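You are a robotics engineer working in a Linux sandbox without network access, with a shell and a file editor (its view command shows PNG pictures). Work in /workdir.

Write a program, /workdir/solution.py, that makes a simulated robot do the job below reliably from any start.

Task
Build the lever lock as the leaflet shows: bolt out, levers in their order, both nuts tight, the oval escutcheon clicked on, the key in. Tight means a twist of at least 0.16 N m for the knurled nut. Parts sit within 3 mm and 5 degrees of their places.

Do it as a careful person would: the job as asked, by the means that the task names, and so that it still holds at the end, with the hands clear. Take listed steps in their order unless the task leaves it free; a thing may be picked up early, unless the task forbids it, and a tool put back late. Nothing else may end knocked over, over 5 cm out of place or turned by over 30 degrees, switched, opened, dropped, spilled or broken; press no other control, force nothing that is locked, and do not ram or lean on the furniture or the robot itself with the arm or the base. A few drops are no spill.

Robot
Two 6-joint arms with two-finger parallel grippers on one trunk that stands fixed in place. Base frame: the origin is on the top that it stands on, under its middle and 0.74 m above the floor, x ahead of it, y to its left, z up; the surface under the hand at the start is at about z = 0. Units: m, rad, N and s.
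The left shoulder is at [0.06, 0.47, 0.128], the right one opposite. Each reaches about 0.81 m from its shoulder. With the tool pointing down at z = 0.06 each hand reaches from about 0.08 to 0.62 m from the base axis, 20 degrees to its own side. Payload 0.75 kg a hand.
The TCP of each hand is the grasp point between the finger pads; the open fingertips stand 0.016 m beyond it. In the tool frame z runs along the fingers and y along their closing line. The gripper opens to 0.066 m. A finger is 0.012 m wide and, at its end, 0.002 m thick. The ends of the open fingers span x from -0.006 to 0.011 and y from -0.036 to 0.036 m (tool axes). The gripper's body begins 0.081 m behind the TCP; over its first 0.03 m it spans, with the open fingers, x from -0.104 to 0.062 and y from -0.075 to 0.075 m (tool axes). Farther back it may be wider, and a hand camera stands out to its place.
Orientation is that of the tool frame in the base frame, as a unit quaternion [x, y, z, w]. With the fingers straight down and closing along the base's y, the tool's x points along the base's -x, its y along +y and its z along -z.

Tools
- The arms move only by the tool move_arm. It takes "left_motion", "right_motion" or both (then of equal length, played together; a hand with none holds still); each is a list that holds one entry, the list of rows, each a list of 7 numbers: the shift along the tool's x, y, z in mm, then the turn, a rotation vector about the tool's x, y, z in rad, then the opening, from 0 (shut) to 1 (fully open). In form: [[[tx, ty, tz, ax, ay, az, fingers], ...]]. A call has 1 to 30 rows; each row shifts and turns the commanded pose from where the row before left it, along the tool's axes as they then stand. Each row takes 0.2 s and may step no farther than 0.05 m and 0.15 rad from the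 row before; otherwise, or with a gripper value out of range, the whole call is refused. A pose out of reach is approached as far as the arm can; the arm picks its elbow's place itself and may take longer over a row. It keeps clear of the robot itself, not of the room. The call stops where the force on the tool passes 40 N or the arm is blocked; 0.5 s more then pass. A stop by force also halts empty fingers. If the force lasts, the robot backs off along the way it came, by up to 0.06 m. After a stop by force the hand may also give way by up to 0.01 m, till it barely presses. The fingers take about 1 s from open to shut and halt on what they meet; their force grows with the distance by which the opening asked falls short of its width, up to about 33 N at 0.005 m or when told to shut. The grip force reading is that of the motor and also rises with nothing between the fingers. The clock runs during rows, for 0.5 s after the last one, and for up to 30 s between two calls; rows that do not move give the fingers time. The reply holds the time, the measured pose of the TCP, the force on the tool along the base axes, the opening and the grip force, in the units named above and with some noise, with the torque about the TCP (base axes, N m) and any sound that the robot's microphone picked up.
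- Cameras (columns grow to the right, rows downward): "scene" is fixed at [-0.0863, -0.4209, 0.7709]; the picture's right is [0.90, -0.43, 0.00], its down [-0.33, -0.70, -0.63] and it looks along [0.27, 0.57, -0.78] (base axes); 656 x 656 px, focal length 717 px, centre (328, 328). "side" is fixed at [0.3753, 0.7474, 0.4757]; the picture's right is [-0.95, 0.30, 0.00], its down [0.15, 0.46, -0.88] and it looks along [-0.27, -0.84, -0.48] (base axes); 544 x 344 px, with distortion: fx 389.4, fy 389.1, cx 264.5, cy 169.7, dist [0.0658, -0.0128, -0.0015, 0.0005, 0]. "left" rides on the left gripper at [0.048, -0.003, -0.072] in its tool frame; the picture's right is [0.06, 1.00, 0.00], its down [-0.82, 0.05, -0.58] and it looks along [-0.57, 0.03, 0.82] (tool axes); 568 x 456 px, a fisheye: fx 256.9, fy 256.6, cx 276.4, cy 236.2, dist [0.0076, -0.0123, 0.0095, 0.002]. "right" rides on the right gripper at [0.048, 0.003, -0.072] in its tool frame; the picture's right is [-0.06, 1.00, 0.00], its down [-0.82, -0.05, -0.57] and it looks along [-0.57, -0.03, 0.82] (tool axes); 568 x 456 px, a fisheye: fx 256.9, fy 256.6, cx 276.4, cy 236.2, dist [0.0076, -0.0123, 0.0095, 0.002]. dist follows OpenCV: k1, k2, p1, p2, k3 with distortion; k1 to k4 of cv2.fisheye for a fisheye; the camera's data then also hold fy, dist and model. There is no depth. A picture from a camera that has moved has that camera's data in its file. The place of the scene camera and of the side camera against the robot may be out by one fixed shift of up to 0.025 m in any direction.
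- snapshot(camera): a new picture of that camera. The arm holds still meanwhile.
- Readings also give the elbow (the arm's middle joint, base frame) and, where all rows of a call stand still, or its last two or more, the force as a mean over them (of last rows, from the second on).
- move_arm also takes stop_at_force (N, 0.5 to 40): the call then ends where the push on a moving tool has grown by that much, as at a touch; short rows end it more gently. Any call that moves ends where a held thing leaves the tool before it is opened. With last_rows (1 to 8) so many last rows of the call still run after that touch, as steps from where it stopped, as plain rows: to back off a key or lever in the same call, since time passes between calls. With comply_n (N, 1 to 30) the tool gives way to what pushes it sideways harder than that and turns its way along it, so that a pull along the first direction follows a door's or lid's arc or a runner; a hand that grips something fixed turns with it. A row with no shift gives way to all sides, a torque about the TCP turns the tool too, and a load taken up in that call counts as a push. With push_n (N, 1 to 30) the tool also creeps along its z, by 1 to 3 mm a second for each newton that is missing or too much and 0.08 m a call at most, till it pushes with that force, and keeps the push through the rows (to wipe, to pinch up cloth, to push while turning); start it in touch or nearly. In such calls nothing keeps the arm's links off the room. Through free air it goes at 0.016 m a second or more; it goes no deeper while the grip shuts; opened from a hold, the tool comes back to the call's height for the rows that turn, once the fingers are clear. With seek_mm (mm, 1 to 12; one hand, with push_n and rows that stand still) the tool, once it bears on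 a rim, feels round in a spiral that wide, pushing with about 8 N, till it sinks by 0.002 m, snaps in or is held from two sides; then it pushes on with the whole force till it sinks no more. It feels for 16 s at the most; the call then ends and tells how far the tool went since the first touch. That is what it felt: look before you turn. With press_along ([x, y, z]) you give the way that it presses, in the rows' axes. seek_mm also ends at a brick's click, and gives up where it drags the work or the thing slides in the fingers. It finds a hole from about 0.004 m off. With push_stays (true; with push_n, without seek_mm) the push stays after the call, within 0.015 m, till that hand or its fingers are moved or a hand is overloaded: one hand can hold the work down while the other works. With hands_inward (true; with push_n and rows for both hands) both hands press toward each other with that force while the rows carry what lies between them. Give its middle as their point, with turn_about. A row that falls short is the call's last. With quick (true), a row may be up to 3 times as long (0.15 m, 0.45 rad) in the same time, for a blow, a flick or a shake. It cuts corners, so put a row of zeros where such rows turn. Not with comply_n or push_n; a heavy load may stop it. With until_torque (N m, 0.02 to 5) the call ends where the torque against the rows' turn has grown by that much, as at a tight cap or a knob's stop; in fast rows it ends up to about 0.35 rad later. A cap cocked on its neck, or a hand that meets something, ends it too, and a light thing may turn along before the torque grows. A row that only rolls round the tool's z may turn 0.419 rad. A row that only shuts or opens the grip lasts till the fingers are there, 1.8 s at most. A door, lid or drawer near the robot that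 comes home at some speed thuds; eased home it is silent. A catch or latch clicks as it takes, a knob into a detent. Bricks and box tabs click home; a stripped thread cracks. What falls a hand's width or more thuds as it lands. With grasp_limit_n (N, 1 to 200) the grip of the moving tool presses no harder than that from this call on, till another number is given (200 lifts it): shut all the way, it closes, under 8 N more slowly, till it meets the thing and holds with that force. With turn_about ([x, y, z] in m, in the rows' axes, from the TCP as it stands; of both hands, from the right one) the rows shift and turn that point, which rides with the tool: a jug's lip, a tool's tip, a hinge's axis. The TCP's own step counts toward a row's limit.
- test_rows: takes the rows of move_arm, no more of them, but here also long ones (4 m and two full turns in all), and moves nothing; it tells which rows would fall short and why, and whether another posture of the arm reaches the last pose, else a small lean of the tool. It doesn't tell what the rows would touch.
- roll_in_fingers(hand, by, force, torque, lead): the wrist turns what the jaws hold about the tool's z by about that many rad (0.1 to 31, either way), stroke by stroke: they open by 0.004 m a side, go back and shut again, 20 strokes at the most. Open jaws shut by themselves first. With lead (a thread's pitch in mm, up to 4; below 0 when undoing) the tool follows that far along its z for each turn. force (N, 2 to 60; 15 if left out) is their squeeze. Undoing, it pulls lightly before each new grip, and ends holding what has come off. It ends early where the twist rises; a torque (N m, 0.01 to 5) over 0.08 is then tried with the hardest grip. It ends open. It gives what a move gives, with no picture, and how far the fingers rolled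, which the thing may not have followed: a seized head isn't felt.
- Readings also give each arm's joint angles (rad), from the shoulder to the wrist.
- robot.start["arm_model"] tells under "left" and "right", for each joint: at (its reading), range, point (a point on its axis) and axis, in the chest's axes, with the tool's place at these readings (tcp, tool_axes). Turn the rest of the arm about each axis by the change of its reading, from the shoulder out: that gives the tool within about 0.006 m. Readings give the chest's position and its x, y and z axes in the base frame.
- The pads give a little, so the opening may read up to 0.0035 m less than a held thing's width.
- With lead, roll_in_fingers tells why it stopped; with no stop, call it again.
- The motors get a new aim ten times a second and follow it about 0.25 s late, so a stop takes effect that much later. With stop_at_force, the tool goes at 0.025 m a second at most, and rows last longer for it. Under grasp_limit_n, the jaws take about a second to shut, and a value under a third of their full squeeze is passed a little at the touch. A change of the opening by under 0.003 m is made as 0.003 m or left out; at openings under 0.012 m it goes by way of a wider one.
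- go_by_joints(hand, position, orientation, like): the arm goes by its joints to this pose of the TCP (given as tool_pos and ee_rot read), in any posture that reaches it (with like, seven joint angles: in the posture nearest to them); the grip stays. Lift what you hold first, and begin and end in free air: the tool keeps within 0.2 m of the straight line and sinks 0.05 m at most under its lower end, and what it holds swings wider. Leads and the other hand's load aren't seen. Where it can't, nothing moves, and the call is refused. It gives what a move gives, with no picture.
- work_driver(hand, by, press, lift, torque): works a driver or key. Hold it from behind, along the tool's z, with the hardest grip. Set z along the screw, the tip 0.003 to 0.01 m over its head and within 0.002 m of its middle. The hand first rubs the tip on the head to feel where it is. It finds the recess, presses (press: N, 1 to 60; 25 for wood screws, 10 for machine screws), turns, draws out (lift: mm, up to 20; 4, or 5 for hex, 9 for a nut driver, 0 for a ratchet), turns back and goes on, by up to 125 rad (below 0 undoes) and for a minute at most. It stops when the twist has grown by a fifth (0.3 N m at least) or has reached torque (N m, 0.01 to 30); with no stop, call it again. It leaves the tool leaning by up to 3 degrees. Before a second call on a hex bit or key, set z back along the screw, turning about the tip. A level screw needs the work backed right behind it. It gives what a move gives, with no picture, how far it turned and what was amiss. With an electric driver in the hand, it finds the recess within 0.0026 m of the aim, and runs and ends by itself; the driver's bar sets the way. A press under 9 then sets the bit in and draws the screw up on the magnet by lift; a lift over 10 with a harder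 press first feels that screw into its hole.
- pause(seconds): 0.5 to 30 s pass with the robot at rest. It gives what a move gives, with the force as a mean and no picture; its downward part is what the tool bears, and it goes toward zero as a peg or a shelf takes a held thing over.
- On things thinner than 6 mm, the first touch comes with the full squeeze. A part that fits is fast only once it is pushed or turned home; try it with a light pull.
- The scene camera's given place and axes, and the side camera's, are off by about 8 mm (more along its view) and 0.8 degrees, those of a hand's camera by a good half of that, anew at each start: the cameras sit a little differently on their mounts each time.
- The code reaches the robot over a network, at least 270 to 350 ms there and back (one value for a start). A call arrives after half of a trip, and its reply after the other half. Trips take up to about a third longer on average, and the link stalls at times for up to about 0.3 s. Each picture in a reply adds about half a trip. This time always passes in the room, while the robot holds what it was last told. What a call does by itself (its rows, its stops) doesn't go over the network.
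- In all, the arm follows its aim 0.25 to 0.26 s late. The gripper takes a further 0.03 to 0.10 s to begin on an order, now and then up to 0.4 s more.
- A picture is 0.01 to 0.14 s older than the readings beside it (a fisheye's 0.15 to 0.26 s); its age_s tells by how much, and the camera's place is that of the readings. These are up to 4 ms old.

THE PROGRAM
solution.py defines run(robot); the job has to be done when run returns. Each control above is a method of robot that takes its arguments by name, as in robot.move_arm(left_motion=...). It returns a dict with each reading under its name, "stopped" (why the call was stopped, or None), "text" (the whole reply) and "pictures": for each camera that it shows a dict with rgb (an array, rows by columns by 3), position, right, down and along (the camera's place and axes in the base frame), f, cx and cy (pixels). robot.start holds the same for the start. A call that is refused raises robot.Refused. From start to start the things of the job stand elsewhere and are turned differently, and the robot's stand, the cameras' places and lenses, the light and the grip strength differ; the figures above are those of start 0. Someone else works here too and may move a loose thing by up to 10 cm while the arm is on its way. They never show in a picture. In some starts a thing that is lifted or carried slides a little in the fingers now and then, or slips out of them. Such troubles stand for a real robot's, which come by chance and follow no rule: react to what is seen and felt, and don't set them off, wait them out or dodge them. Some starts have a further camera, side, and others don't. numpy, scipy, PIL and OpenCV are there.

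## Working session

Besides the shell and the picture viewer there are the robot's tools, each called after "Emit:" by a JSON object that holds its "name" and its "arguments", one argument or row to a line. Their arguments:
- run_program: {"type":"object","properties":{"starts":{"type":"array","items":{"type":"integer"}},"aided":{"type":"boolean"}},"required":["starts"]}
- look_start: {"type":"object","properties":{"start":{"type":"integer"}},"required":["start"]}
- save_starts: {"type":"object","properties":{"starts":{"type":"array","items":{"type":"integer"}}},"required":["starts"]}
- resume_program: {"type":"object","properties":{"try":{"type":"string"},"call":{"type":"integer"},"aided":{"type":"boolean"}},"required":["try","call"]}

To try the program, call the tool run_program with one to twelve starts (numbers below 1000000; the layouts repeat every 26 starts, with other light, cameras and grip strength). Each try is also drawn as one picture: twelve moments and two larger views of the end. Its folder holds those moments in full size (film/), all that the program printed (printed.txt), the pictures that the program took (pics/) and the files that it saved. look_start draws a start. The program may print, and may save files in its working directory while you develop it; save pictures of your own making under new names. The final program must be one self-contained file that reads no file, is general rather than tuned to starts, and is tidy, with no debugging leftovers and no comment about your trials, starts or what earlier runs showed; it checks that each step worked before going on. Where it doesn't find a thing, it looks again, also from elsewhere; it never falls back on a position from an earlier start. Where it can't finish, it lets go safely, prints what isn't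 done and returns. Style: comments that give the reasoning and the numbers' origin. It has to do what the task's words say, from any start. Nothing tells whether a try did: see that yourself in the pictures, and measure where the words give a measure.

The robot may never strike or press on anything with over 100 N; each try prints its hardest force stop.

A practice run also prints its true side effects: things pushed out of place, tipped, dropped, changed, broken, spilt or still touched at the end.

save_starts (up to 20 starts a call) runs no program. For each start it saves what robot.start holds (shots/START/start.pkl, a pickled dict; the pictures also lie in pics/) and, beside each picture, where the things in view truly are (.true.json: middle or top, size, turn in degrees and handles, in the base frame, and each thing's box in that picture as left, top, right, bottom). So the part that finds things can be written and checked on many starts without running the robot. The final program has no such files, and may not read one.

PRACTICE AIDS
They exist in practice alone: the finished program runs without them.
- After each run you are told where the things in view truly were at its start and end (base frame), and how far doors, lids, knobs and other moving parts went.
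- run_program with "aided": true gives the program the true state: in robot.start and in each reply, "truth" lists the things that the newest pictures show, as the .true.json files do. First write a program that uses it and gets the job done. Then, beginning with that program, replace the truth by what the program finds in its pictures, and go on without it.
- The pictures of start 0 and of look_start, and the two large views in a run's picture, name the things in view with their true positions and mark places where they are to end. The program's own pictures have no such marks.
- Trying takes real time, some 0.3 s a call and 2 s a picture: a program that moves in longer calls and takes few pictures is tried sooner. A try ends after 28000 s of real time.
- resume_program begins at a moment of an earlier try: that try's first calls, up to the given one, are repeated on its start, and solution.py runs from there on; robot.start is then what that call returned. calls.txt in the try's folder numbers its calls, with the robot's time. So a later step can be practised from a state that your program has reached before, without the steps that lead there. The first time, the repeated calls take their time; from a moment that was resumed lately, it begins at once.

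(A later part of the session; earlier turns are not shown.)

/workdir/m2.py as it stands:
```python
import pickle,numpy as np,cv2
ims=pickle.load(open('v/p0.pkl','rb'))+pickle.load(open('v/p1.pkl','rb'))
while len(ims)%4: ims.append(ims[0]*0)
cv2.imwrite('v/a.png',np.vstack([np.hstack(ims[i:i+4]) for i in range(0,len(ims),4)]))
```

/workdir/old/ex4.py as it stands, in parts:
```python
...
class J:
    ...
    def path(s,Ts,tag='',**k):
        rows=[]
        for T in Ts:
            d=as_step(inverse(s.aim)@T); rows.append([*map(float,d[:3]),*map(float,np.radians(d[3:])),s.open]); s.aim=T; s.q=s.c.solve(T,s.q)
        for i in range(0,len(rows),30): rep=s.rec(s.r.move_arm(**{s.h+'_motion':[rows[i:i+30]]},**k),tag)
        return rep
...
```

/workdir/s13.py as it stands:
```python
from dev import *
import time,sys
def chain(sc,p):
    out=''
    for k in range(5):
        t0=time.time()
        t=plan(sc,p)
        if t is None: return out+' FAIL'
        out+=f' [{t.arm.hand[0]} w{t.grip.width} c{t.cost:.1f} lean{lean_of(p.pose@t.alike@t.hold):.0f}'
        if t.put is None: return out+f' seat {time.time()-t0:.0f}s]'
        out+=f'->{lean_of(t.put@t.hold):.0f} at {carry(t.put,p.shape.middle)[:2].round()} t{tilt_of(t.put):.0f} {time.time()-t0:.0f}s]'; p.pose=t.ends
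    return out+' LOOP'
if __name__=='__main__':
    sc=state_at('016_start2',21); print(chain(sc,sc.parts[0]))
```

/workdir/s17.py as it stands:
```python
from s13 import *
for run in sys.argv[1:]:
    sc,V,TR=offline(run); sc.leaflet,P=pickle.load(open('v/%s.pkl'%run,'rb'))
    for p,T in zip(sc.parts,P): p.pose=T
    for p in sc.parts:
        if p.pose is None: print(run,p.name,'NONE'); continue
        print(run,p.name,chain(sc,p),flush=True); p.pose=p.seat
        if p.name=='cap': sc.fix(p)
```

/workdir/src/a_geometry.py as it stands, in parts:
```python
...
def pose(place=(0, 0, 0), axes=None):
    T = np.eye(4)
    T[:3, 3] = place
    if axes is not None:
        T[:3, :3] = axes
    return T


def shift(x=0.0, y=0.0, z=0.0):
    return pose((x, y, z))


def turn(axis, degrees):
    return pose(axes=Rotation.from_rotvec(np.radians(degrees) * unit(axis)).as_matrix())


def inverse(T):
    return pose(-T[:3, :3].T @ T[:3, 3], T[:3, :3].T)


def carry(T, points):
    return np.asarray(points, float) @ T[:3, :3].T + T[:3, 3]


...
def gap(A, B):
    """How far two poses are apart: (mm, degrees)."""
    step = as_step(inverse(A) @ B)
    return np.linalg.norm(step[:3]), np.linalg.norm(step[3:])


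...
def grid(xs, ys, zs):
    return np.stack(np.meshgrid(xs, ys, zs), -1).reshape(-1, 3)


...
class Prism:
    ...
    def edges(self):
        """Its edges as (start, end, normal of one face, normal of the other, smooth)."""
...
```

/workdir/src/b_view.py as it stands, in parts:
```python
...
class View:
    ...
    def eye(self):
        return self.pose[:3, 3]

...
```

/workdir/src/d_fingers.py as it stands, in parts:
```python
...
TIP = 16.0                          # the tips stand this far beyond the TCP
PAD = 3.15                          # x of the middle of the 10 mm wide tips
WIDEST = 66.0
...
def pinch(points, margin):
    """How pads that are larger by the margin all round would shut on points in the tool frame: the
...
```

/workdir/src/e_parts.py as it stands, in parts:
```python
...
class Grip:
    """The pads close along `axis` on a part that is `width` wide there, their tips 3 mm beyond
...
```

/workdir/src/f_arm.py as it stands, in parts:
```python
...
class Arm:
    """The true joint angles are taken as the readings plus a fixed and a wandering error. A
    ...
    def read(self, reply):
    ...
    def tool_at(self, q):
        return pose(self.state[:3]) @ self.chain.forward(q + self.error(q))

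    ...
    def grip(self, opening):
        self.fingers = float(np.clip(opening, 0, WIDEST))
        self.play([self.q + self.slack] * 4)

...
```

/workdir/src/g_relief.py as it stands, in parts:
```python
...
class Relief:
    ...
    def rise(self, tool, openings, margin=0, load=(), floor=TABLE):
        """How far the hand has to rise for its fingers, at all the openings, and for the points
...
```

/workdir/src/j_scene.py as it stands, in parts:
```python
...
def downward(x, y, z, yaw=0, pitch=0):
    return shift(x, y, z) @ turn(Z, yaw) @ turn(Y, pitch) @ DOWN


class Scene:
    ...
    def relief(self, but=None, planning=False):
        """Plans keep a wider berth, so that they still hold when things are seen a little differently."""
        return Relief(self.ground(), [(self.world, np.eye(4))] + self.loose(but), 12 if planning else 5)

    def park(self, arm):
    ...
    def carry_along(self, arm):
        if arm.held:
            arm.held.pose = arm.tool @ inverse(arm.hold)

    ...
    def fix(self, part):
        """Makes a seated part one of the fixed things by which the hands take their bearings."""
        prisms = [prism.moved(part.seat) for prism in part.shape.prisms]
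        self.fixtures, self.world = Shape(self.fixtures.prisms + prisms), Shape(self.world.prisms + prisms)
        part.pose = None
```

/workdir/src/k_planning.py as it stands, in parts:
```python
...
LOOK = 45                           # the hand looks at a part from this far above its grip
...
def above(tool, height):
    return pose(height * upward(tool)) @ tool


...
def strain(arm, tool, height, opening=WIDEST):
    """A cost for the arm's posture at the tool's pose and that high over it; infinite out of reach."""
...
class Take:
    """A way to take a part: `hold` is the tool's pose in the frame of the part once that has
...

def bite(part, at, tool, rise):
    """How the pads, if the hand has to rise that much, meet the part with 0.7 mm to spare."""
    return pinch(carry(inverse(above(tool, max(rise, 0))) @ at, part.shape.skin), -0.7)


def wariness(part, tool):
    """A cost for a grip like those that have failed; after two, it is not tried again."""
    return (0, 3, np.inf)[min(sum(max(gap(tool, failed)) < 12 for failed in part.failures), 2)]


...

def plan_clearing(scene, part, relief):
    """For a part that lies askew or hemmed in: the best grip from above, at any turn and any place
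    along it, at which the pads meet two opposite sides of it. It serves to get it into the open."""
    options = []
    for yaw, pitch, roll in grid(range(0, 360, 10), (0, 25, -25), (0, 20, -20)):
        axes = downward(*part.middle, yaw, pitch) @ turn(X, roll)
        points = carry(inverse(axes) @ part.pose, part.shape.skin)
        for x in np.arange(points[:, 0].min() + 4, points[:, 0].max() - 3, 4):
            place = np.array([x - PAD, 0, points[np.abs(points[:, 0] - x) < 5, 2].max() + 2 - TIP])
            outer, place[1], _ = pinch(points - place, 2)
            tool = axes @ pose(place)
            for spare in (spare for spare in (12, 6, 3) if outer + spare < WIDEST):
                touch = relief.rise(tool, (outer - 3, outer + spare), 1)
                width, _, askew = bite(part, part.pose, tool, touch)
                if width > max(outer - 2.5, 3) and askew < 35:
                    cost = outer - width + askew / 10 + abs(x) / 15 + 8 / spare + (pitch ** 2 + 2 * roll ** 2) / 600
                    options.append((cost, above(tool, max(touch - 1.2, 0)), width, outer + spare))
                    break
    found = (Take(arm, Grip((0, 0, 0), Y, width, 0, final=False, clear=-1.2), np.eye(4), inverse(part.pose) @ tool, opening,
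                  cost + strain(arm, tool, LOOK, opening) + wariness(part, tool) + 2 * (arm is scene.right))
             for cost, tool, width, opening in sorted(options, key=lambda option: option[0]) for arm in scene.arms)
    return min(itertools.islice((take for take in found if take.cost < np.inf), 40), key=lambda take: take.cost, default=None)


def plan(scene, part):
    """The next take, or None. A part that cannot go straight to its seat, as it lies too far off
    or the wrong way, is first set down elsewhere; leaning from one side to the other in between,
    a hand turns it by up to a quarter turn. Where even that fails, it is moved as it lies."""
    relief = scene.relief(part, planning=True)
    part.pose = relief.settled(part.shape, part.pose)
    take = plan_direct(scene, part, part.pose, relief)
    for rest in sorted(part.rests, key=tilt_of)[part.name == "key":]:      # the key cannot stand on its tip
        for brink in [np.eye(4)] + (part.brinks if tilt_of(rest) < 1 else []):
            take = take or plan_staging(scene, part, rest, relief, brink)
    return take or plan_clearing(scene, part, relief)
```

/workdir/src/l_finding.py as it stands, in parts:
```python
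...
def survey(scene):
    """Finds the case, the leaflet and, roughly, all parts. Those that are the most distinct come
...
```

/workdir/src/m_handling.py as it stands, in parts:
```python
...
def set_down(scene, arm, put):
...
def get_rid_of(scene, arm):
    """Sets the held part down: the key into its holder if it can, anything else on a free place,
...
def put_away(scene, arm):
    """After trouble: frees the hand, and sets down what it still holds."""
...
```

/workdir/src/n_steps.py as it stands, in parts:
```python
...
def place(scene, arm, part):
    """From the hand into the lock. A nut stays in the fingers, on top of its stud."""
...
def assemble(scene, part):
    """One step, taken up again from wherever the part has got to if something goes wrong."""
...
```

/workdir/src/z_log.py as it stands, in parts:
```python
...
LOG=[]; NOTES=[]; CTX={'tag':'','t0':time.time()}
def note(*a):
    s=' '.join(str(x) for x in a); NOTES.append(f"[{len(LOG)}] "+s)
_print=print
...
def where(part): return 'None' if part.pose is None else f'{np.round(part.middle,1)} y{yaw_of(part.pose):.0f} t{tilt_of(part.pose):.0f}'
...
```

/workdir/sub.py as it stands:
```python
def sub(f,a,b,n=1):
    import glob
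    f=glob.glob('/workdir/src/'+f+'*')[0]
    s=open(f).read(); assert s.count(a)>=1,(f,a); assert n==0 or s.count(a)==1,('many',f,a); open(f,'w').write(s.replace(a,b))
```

View /workdir/v/a.png

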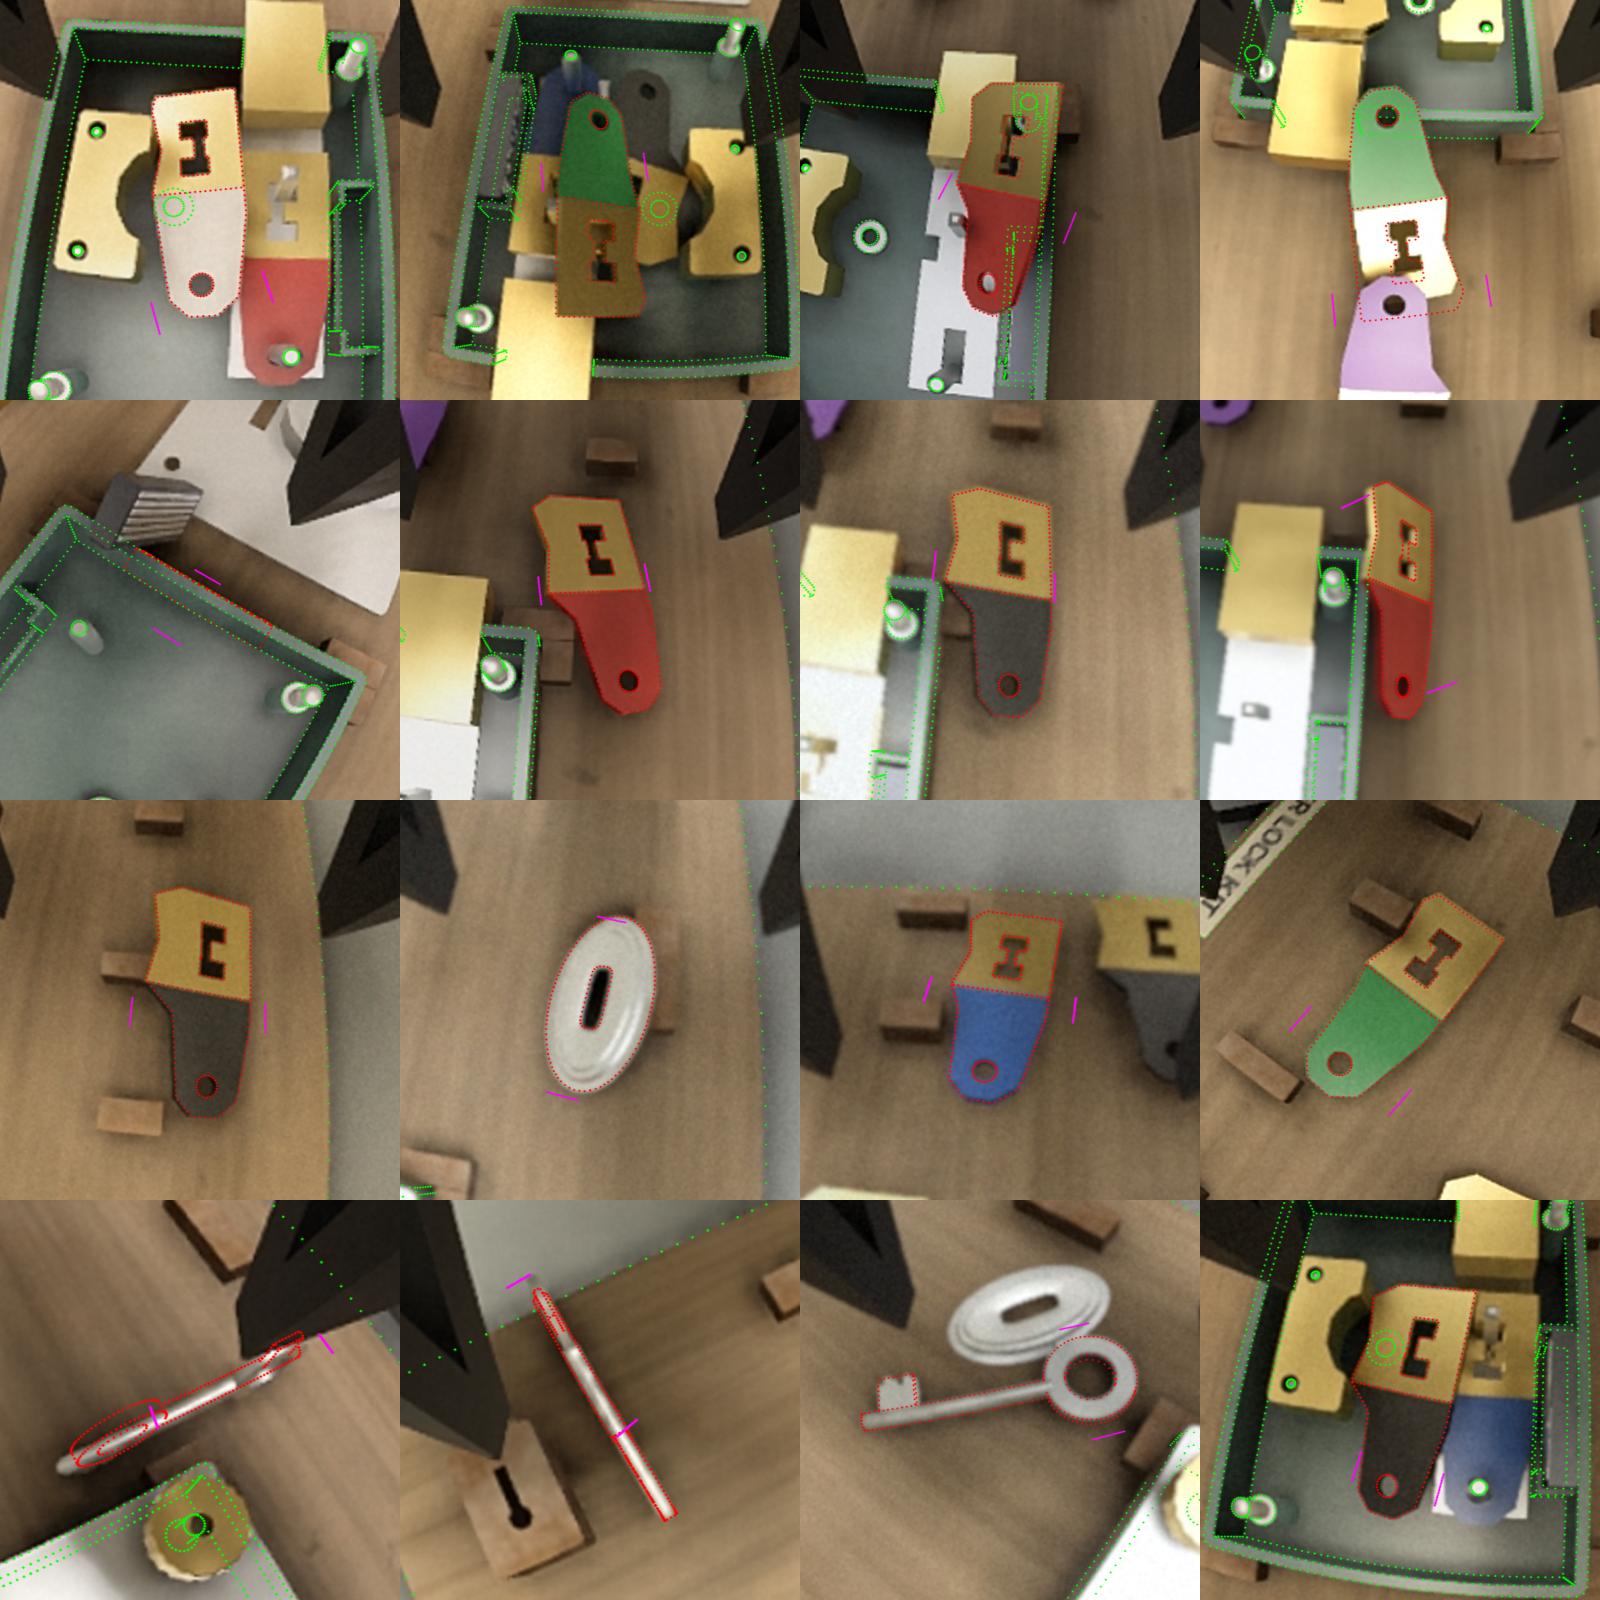

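```bash
cd /workdir && cat > ed.py <<'E'
from sub import sub
sub('k_','''            place = np.array([x - PAD, 0, points[np.abs(points[:, 0] - x) < 5, 2].max() + 2 - TIP])
            outer, place[1], _ = pinch(points - place, 2)
            tool = axes @ pose(place)
            for spare in (spare for spare in (12, 6, 3) if outer + spare < WIDEST):
                touch = relief.rise(tool, (outer - 3, outer + spare), 1)
                width, _, askew = bite(part, part.pose, tool, touch)
                if width > max(outer - 2.5, 3) and askew < 35:
                    cost = outer - width + askew / 10 + abs(x) / 15 + 8 / spare + (pitch ** 2 + 2 * roll ** 2) / 600
                    options.append((cost, above(tool, max(touch - 1.2, 0)), width, outer + spare))
                    break
''','''            place = np.array([x - PAD, 0, points[np.abs(points[:, 0] - x) < 5, 2].max() + 4 - TIP])
            size, place[1], _ = pinch(points - place, 0)
            tool = axes @ pose(place)
            for spare in (spare for spare in (14, 8, 4) if size + spare < WIDEST):
                touch = relief.rise(tool, (size - 3, size + spare), 1)
                width, _, askew = bite(part, part.pose, tool, touch)
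                if width < 3 or askew > 35:
                    continue
                # Were the pads a little larger, or on their way down, they should meet no more of it.
                outer = max(wide + 2 * abs(middle) for wide, middle, _ in
                            (bite(part, part.pose, tool, max(touch, 0) + up, 2) for up in (0, 7, 14)))
                if outer < min(width + 3.5, size + spare - 2):
                    cost = outer - width + askew / 10 + abs(x) / 15 + 12 / spare + (pitch ** 2 + 2 * roll ** 2) / 600
                    options.append((cost, above(tool, max(touch - 1.2, 0)), width, size + spare))
                    break
''')
sub('k_','''def bite(part, at, tool, rise):
    """How the pads, if the hand has to rise that much, meet the part with 0.7 mm to spare."""
    return pinch(carry(inverse(above(tool, max(rise, 0))) @ at, part.shape.skin), -0.7)
''','''def bite(part, at, tool, rise, margin=-0.7):
    """How the pads meet the part if the hand has to rise that much; their very rims do not count."""
    return pinch(carry(inverse(above(tool, max(rise, 0))) @ at, part.shape.skin), margin)
''')
E
python3 ed.py; (python3 s35.py 0 100:357 91:370 86:244 89:208 100:36 84:160 103:332 87:211 > o0.txt 2>&1 & python3 s35.py 1 91:303 103:636 84:624 90:684 91:352 > o1.txt 2>&1; wait); cat o0.txt o1.txt | cut -c1-120; ls v/*.pkl | tr '\n' ' '; (python3 s17.py 014_start13 > o0.txt & python3 s17.py 014_start15 > o1.txt; wait); cut -c5- o0.txt o1.txt
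```

```text
024_start100 363 white lever true [-2. 10.  9.] 8 | best 1.29 0.92 t8 [-0.8  0.6 -0.2] rival [(np.float64(0.97), 171)] 3
   clear left c6.8 w19.1 open34.1 lean0 roll-0 tipz7.3 5s
024_start91 376 green lever true [10.  9. 21.] 36 | best 0.8 0.75 t32 [0.2 0.9 1.3] rival [(np.float64(0.33), 179)] 3s
   clear left c3.7 w29.5 open42.5 lean20 roll20 tipz19.7 7s
024_start86 250 red lever true [33. 22. 26.] 39 | best 0.46 0.78 t35 [ 0.8 -0.6  1.2] rival [(np.float64(0.17), 52)] 2s
   clear left c3.3 w33.5 open46.1 lean20 roll20 tipz22.7 5s
024_start89 213 red lever true [67. 76.  7.] 24 | best 0.83 0.93 t23 [-0.1 -0.4  1.1] rival [(np.float64(0.36), 161)] 2s
   clear left c4.2 w33.0 open40.3 lean20 roll20 tipz6.2 7s
024_start100 42 spring comb true [ 27. -73.  23.] 56 | best 0.29 0.85 t17 [-24.2  11.2 -12.6] rival [(np.float64(0.11), 
   clear left c8.4 w22.2 open38.5 lean0 roll0 tipz2.8 4s
024_start84 166 red lever true [66. 76.  8.] 24 | best 0.86 0.91 t23 [ 0.2  0.4 -0.2] rival [(np.float64(0.35), 162)] 3s
   clear left c4.9 w34.1 open41.3 lean20 roll20 tipz6.4 4s
024_start103 338 black lever true [67. 63.  8.] 24 | best 1.18 0.86 t24 [-0.7 -0.3  1.3] rival [(np.float64(0.67), 159)]
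   clear left c4.8 w34.2 open41.9 lean20 roll20 tipz6.5 4s
024_start87 217 red lever true [60. 50. 13.] 50 | best 0.61 0.82 t50 [-0.5  0.3  0.4] rival [(np.float64(-0.04), 0)] 2s
   clear left c6.8 w48.3 open62.9 lean20 roll-20 tipz14.0 4s
024_start91 308 black lever true [ 87. 166.   8.] 25 | best 1.21 0.93 t25 [0.6 0.4 0.2] rival [(np.float64(0.66), 156)] 
   clear left c4.0 w34.3 open41.8 lean20 roll20 tipz6.5 5s
024_start103 642 escutcheon true [ -90. -123.    8.] 22 | best 1.2 0.94 t22 [ 0.7 -0.5 -1.3] rival [(np.float64(1.01), 1
   clear left c2.9 w55.7 open62.4 lean0 roll0 tipz1.8 4s
024_start84 629 key true [-58. -83.  14.] 90 | best 0.41 0.43 t81 [-5.7  1.8 -4.4] rival [(np.float64(0.36), 81)] 4s
   clear left c0.6 w5.1 open18.0 lean0 roll-0 tipz5.8 7s
024_start90 690 key true [-102. -217.   14.] 90 | best 0.77 0.73 t80 [ 0.8 -0.9 -4.2] rival [(np.float64(0.59), 88)] 6s
   clear left c5.0 w5.2 open18.9 lean25 roll-0 tipz7.9 8s
024_start91 354 black lever true [-3. -9. 10.] 22 | best 1.27 0.86 t22 [-0.1  0.3  0.3] rival [(np.float64(0.92), 162)] 
   clear right c8.1 w21.6 open29.2 lean20 roll-20 tipz7.3 5s
v/013_start0.pkl v/013_start1.pkl v/013_start2.pkl v/013_start3.pkl v/013_start4.pkl v/013_start5.pkl v/014_start13.pkl v/014_start15.pkl v/014_start18.pkl v/014_start19.pkl v/014_start20.pkl v/014_start21.pkl v/014_start28.pkl v/014_start29.pkl v/014_start30.pkl v/014_start6.pkl v/B.pkl v/D.pkl v/bolt.pkl v/col.pkl v/found_013_start0.pkl v/found_013_start1.pkl v/found_013_start2.pkl v/found_013_start3.pkl v/found_013_start4.pkl v/found_013_start5.pkl v/found_014_start13.pkl v/found_014_start15.pkl v/found_014_start18.pkl v/found_014_start19.pkl v/found_014_start20.pkl v/found_014_start21.pkl v/found_014_start28.pkl v/found_014_start29.pkl v/found_014_start30.pkl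 v/found_014_start6.pkl v/p0.pkl v/p1.pkl v/rows.pkl start13 spring comb  [l w44 c9.2 lean0 seat 0s]
start13 ward block  [l w22 c4.5 lean27->40 at [ 90. -20.] t0 1s] [l w48 c7.7 lean0 seat 0s]
start13 bolt  [l w26 c9.1 lean0 seat 0s]
start13 red lever  [l w33.0 c9.4 lean0 seat 0s]
start13 white lever  [l w27.2 c9.3 lean0 seat 0s]
start13 blue lever  [l w30.1 c9.8 lean20 seat 0s]
start13 black lever  [l w35.0 c9.1 lean0 seat 0s]
start13 green lever  [l w22 c18.4 lean0 seat 0s]
start13 purple lever  [l w31.6 c9.1 lean0 seat 0s]
start13 cap  [l w40 c7.2 lean0 seat 0s]
start13 nut  [r w23.4 c0.5 lean0->0 at [  -5. -105.] t0 9s] [l w23.4 c7.9 lean0 seat 1s]
start13 nut  [r w23.4 c0.5 lean0->0 at [  -5. -105.] t0 10s] [l w23.4 c7.9 lean0 seat 1s]
start13 escutcheon  [l w33 c8.7 lean0 seat 0s]
start13 key  [l w28 c12.4 lean30 seat 0s]
start15 spring comb  [l w44 c8.4 lean0 seat 0s]
start15 ward block  [l w48 c1.1 lean18->15 at [ 90. -90.] t0 5s] [l w48 c6.9 lean0 seat 0s]
start15 bolt  [r w26 c0.6 lean2->10 at [  90. -189.] t0 4s] [l w26 c7.7 lean0 seat 0s]
start15 red lever  [l w33.0 c8.9 lean0 seat 0s]
start15 white lever  [l w27.2 c8.6 lean0 seat 0s]
start15 blue lever  [l w30.1 c8.6 lean0 seat 0s]
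start15 black lever  [l w35.0 c8.6 lean0 seat 0s]
start15 green lever  [l w22 c19.7 lean20 seat 0s]
start15 purple lever  [l w31.6 c8.6 lean0 seat 0s]
start15 cap  [l w40 c6.5 lean0 seat 0s]
start15 nut  [r w23.4 c0.5 lean0->0 at [  -5. -105.] t0 16s] [l w23.4 c7.1 lean0 seat 1s]
start15 nut  [r w23.4 c2.8 lean42->52 at [  -5. -105.] t0 3s] [l w23.4 c7.1 lean0 seat 1s]
start15 escutcheon  [l w33 c7.9 lean0 seat 0s]
start15 key  [l w28 c11.5 lean23 seat 0s]
```

```bash
cd /workdir && cat > ed.py <<'E'
from sub import sub
sub('k_','''                width, _, askew = bite(part, part.pose, tool, touch)
''','''                # Level tips can go by the ground; others have to be well past the edges.
                width, _, askew = bite(part, part.pose, tool, touch, -2.5 if roll else -0.7)
''')
E
python3 ed.py; (python3 s35.py 0 91:370 86:244 89:208 84:160 103:332 87:211 > o0.txt 2>&1 & python3 s35.py 1 91:303 91:352 > o1.txt 2>&1; wait); cat o0.txt o1.txt | cut -c1-70 | paste - -; cat ex/late.py; cat mk.sh; grep -h -B3 -A12 'slipped' runs/02[23]*/notes.txt | grep -E 'slipped|=====|inspect' | head -30
```

```text
024_start91 376 green lever true [10.  9. 21.] 36 | best 0.8 0.75 t32 	   clear left c5.0 w29.9 open43.4 lean0 roll-0 tipz14.8 7s
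024_start86 250 red lever true [33. 22. 26.] 39 | best 0.46 0.78 t35 [	   clear left c4.0 w47.4 open62.0 lean0 roll0 tipz21.8 7s
024_start89 213 red lever true [67. 76.  7.] 24 | best 0.83 0.93 t23 [	   clear left c5.4 w29.7 open37.9 lean0 roll0 tipz-1.2 6s
024_start84 166 red lever true [66. 76.  8.] 24 | best 0.86 0.91 t23 [	   clear left c5.5 w29.8 open43.8 lean0 roll-0 tipz-1.2 6s
024_start103 338 black lever true [67. 63.  8.] 24 | best 1.18 0.86 t2	   clear left c5.9 w50.8 open64.6 lean0 roll-0 tipz-1.2 6s
024_start87 217 red lever true [60. 50. 13.] 50 | best 0.61 0.82 t50 [	   NONE
024_start91 308 black lever true [ 87. 166.   8.] 25 | best 1.21 0.93 	   clear left c4.3 w37.0 open52.0 lean0 roll-0 tipz8.8 4s
024_start91 354 black lever true [-3. -9. 10.] 22 | best 1.27 0.86 t22	   NONE
def work(robot):
    CTX['budget']=2700
    scene = Scene(robot); survey(scene); bad=[]
    for part in [scene.parts[i] for i in (9,10,12,13,11)]:
        ok=assemble(scene, part)
        if not ok:
            bad.append(part.name)
            for arm in scene.arms: put_away(scene, arm)
        if part.name=='cap':
            if not ok: break
            scene.fix(part)
    for arm in scene.arms:
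        put_away(scene, arm); scene.park(arm)
    print('BAD',bad)
#!/bin/bash
# mk.sh [experiment]: build solution.py
cd /workdir
if [ -z "$1" ]; then cat src/[a-y]_*.py > solution.py; else cat src/[a-y]_*.py src/z_log.py ex/$1.py > solution.py; fi
python3 -m py_compile solution.py && wc -l solution.py
```

```bash
cd /workdir && cat > ed.py <<'E'
from sub import sub
sub('k_','''                # Level tips can go by the ground; others have to be well past the edges.
                width, _, askew = bite(part, part.pose, tool, touch, -2.5 if roll else -0.7)
''','''                width, _, askew = bite(part, part.pose, tool, touch)
''')
sub('k_','''                    cost = outer - width + askew / 10 + abs(x) / 15 + 12 / spare + (pitch ** 2 + 2 * roll ** 2) / 600
''','''                    cost = outer - width + askew / 10 + abs(x) / 15 + width / 6 + 12 / spare + abs(pitch) / 25
                    if roll:        # level tips can go by the ground; others should be well past the edges
                        cost += 1 + 4 * (bite(part, part.pose, tool, touch, -2.5)[0] < width - 2)
''')
E
python3 ed.py; (python3 s35.py 0 100:357 91:370 86:244 89:208 103:332 87:211 > o0.txt 2>&1 & python3 s35.py 1 91:303 91:352 103:636 84:624 90:684 84:160 > o1.txt 2>&1; wait); cat o0.txt o1.txt | cut -c1-70 | paste - -; python3 m2.py
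```

```text
024_start100 363 white lever true [-2. 10.  9.] 8 | best 1.29 0.92 t8 	   clear left c10.0 w19.1 open34.1 lean0 roll-0 tipz7.3 5s
024_start91 376 green lever true [10.  9. 21.] 36 | best 0.8 0.75 t32 	   clear left c9.4 w18.0 open31.5 lean0 roll-0 tipz14.8 5s
024_start86 250 red lever true [33. 22. 26.] 39 | best 0.46 0.78 t35 [	   clear left c10.5 w34.3 open41.6 lean20 roll20 tipz22.0 3s
024_start89 213 red lever true [67. 76.  7.] 24 | best 0.83 0.93 t23 [	   clear left c8.8 w18.3 open32.1 lean0 roll-0 tipz-1.2 4s
024_start103 338 black lever true [67. 63.  8.] 24 | best 1.18 0.86 t2	   clear left c11.4 w21.1 open24.9 lean20 roll-20 tipz3.6 4s
024_start87 217 red lever true [60. 50. 13.] 50 | best 0.61 0.82 t50 [	   clear left c18.5 w48.3 open62.9 lean20 roll-20 tipz14.0 3s
024_start91 308 black lever true [ 87. 166.   8.] 25 | best 1.21 0.93 	   clear left c8.8 w21.0 open34.7 lean0 roll0 tipz-1.2 5s
024_start91 354 black lever true [-3. -9. 10.] 22 | best 1.27 0.86 t22	   clear right c15.4 w21.6 open29.2 lean20 roll-20 tipz7.3 5s
024_start103 642 escutcheon true [ -90. -123.    8.] 22 | best 1.2 0.9	   clear left c10.1 w29.1 open42.7 lean0 roll-0 tipz-1.2 6s
024_start84 629 key true [-58. -83.  14.] 90 | best 0.41 0.43 t81 [-5.	   clear left c1.5 w5.1 open18.0 lean0 roll-0 tipz5.8 5s
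024_start90 690 key true [-102. -217.   14.] 90 | best 0.77 0.73 t80 [	   clear left c5.8 w5.2 open18.9 lean25 roll-0 tipz7.9 3s
024_start84 166 red lever true [66. 76.  8.] 24 | best 0.86 0.91 t23 [	   clear left c9.6 w18.6 open26.0 lean0 roll0 tipz0.8 3s
```

View /workdir/v/a.png

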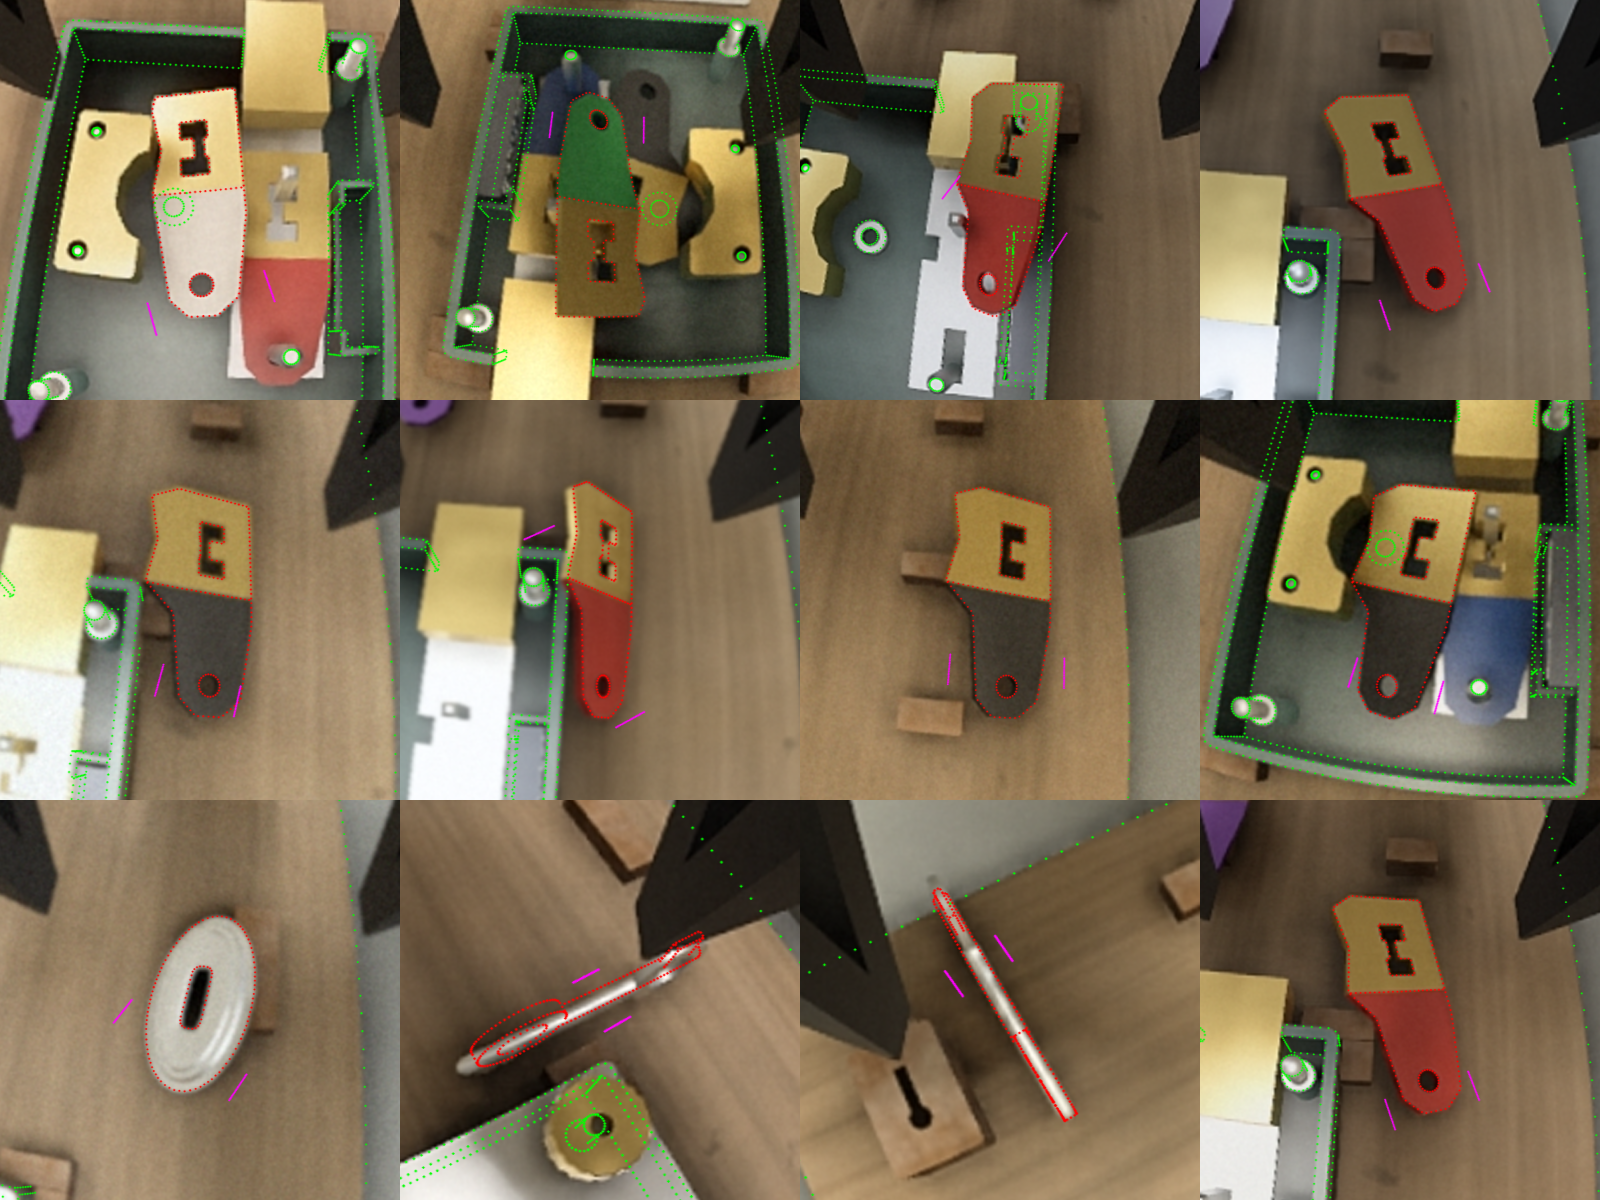

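```bash
cd /workdir && python3 - <<'E'
import re
f='/workdir/src/k_planning.py'; s=open(f).read()
a=s.index('def plan_clearing'); b=s.index('def plan(scene')
s=s[:a]+'''def rough_grips(part, relief):
    """Yields (cost, tool, width, opening) for grips from above, at any turn and any place along the
    part, at which the pads meet two opposite sides of it."""
    for yaw, pitch, roll in grid(range(0, 360, 10), (0, 25, -25), (0, 20, -20)):
        axes = downward(*part.middle, yaw, pitch) @ turn(X, roll)
        points = carry(inverse(axes) @ part.pose, part.shape.skin)
        for x in np.arange(points[:, 0].min() + 4, points[:, 0].max() - 3, 4):
            place = np.array([x - PAD, 0, points[np.abs(points[:, 0] - x) < 5, 2].max() + 4 - TIP])
            size, place[1], _ = pinch(points - place, 0)
            tool = axes @ pose(place)
            for spare in (spare for spare in (14, 8, 4) if size + spare < WIDEST):
                touch = max(relief.rise(tool, (size - 3, size + spare), 1), 0)
                width, _, askew = bite(part, part.pose, tool, touch)
                if width < 3 or askew > 35:
                    continue
                # On their way down, or a little to either side, the pads should meet much the same.
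                most = max(wide + 2 * abs(middle) for wide, middle, _ in
                           (bite(part, part.pose, tool, touch + up, 2) for up in (0, 7, 14)))
                least = min(bite(part, part.pose, tool @ shift(aside), touch)[0] for aside in (4, -4))
                if most < min(least + 7, size + spare - 2):
                    cost = most - least + askew / 10 + abs(x) / 15 + max(width - 36, 0) / 6 + 12 / spare + abs(pitch) / 25
                    if roll:        # level tips can go by the ground; others should be well past the edges
                        cost += 1 + 4 * (bite(part, part.pose, tool, touch, -2.5)[0] < width - 2)
                    yield cost, above(tool, max(touch - 1.2, 0)), width, size + spare
                    break


def plan_clearing(scene, part, relief):
    """The best way to get a part that lies askew or hemmed in out into the open, or None."""
    found = (Take(arm, Grip((0, 0, 0), Y, width, 0, final=False, clear=-1.2), np.eye(4), inverse(part.pose) @ tool, opening,
                  cost + strain(arm, tool, LOOK, opening) + wariness(part, tool) + 2 * (arm is scene.right))
             for cost, tool, width, opening in sorted(rough_grips(part, relief), key=lambda grip: grip[0]) for arm in scene.arms)
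    return min(itertools.islice((take for take in found if take.cost < np.inf), 40), key=lambda take: take.cost, default=None)


'''+s[b:]
open(f,'w').write(s)
E
(python3 s35.py 0 100:357 91:370 86:244 89:208 103:332 87:211 > o0.txt 2>&1 & python3 s35.py 1 91:303 91:352 103:636 84:624 90:684 84:160 > o1.txt 2>&1; wait); cat o0.txt o1.txt | cut -c1-70 | paste - -; python3 m2.py; python3 -c "
import cv2; im=cv2.imread('/workdir/v/a.png'); cv2.imwrite('/workdir/v/a.png',cv2.resize(im,None,fx=0.7,fy=0.7,interpolation=cv2.INTER_AREA))"
```

```text
024_start100 363 white lever true [-2. 10.  9.] 8 | best 1.29 0.92 t8 	   clear left c9.5 w22.5 open37.9 lean0 roll-0 tipz7.3 5s
024_start91 376 green lever true [10.  9. 21.] 36 | best 0.8 0.75 t32 	   clear left c5.3 w29.9 open43.4 lean0 roll-0 tipz14.8 9s
024_start86 250 red lever true [33. 22. 26.] 39 | best 0.46 0.78 t35 [	   clear left c5.5 w32.9 open46.2 lean20 roll-20 tipz28.3 9s
024_start89 213 red lever true [67. 76.  7.] 24 | best 0.83 0.93 t23 [	   clear left c5.0 w29.7 open37.9 lean0 roll0 tipz-1.2 8s
024_start103 338 black lever true [67. 63.  8.] 24 | best 1.18 0.86 t2	   clear left c6.1 w31.3 open44.9 lean0 roll-0 tipz-1.2 4s
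024_start87 217 red lever true [60. 50. 13.] 50 | best 0.61 0.82 t50 [	   clear left c16.3 w27.1 open35.8 lean20 roll-20 tipz5.5 4s
024_start91 308 black lever true [ 87. 166.   8.] 25 | best 1.21 0.93 	   clear left c6.1 w27.6 open42.0 lean0 roll-0 tipz-1.2 4s
024_start91 354 black lever true [-3. -9. 10.] 22 | best 1.27 0.86 t22	   clear right c12.9 w21.6 open29.2 lean20 roll-20 tipz7.3 2s
024_start103 642 escutcheon true [ -90. -123.    8.] 22 | best 1.2 0.9	   clear left c6.0 w40.2 open54.7 lean0 roll-0 tipz-1.2 4s
024_start84 629 key true [-58. -83.  14.] 90 | best 0.41 0.43 t81 [-5.	   clear left c0.7 w5.3 open18.0 lean0 roll-0 tipz7.8 4s
024_start90 690 key true [-102. -217.   14.] 90 | best 0.77 0.73 t80 [	   clear left c5.3 w4.2 open18.0 lean20 roll-20 tipz2.8 4s
024_start84 166 red lever true [66. 76.  8.] 24 | best 0.86 0.91 t23 [	   clear left c5.0 w29.1 open37.0 lean0 roll-0 tipz-1.2 4s
```

View /workdir/v/a.png

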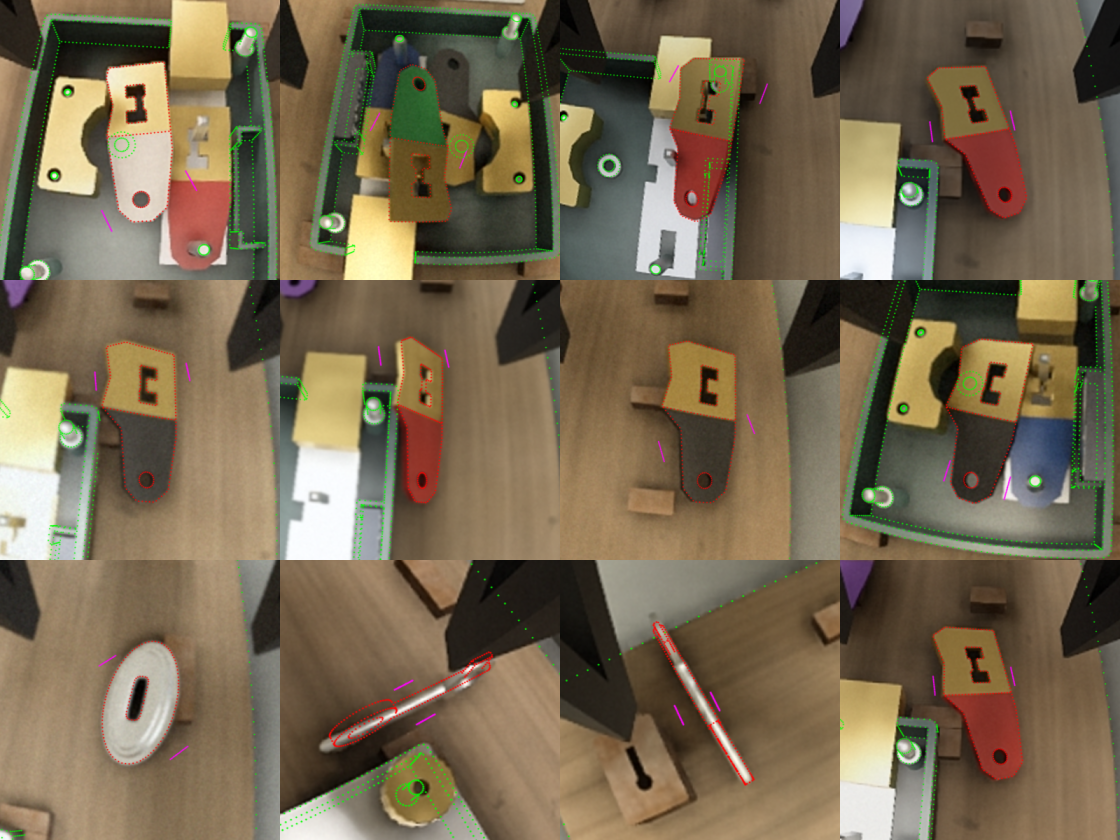

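```bash
cd /workdir && cat > ed.py <<'E'
from sub import sub
sub('k_','''        self.put = self.ends = None
''','''        self.put = self.ends = None

    @property
    def rough(self):
        """Whether it only serves to get the part into the open."""
        return self.put is None and not self.grip.final
''')
sub('k_','''    been turned by `alike`. Unless it goes to its seat, it is let go at `put` and then lies at `ends`."""''','''    been turned by `alike`. If it is to be taken anew, it is let go at `put` and then lies at `ends`."""''')
sub('m_','''    arm.held, arm.width, arm.anchor_opening = part, take.grip.width, arm.opening
''','''    arm.held, arm.anchor_opening = part, arm.opening
    arm.width = arm.opening + 1 if take.rough else take.grip.width
''')
sub('m_','''        if take.put is not None:
            set_down(scene, take.arm, take.put)
            part.pose = take.ends
        elif take.grip.final:
            return take.arm
        else:
            part.upset = True
            get_rid_of(scene, take.arm)
''','''        if take.rough:
            part.upset = True
            get_rid_of(scene, take.arm)
        elif take.put is not None:
            set_down(scene, take.arm, take.put)
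            part.pose = take.ends
        else:
            return take.arm
''')
E
python3 ed.py; cat > ex/drop2.py <<'E'
def work(robot):
    CTX['budget']=4500
    rng=np.random.default_rng(int(abs(robot.start['left_tool_pos'][0])*1e4+abs(robot.start['right_tool_pos'][1])*1e7))
    scene = Scene(robot); survey(scene); bad=[]
    late=rng.random()<0.4
    parts=[scene.parts[i] for i in ((9,10,12,13) if late else range(7))]
    todo={id(p) for p in parts if rng.random()<(0.9 if p.name in('key','escutcheon') else 0.5 if late else 0.65 if 'lever' in p.name else 0.3)}
    follow0=Arm.follow
    def follow(arm,path,*a,**k):
        if arm.held and id(arm.held) in todo and len(path)>12 and not a and not k and gap(arm.tool,arm.tool_at(path[-1]))[0]>50:
            todo.discard(id(arm.held)); f=rng.uniform(0.05,0.97)
            follow0(arm,path[:max(int(f*len(path)),2)]); scene.carry_along(arm)
            note('DROP',arm.held.name,where(arm.held)); arm.grip(arm.opening+9); arm.grip(0); return False
        return follow0(arm,path,*a,**k)
    Arm.follow=follow
    global print
    print=lambda *a: (note('PRINT',*a), 'stopped on its way' in str(a) or _print(f'[{len(LOG)}]',*a))
    for part in parts:
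        ok=assemble(scene, part)
        if not ok:
            bad.append(part.name)
            for arm in scene.arms: put_away(scene, arm)
        if part.name=='cap':
            if not ok: break
            scene.fix(part)
    for arm in scene.arms:
        put_away(scene, arm); scene.park(arm)
    print('late' if late else 'early','BAD',bad)
E
./mk.sh drop2
```

```text
2383 solution.py
```

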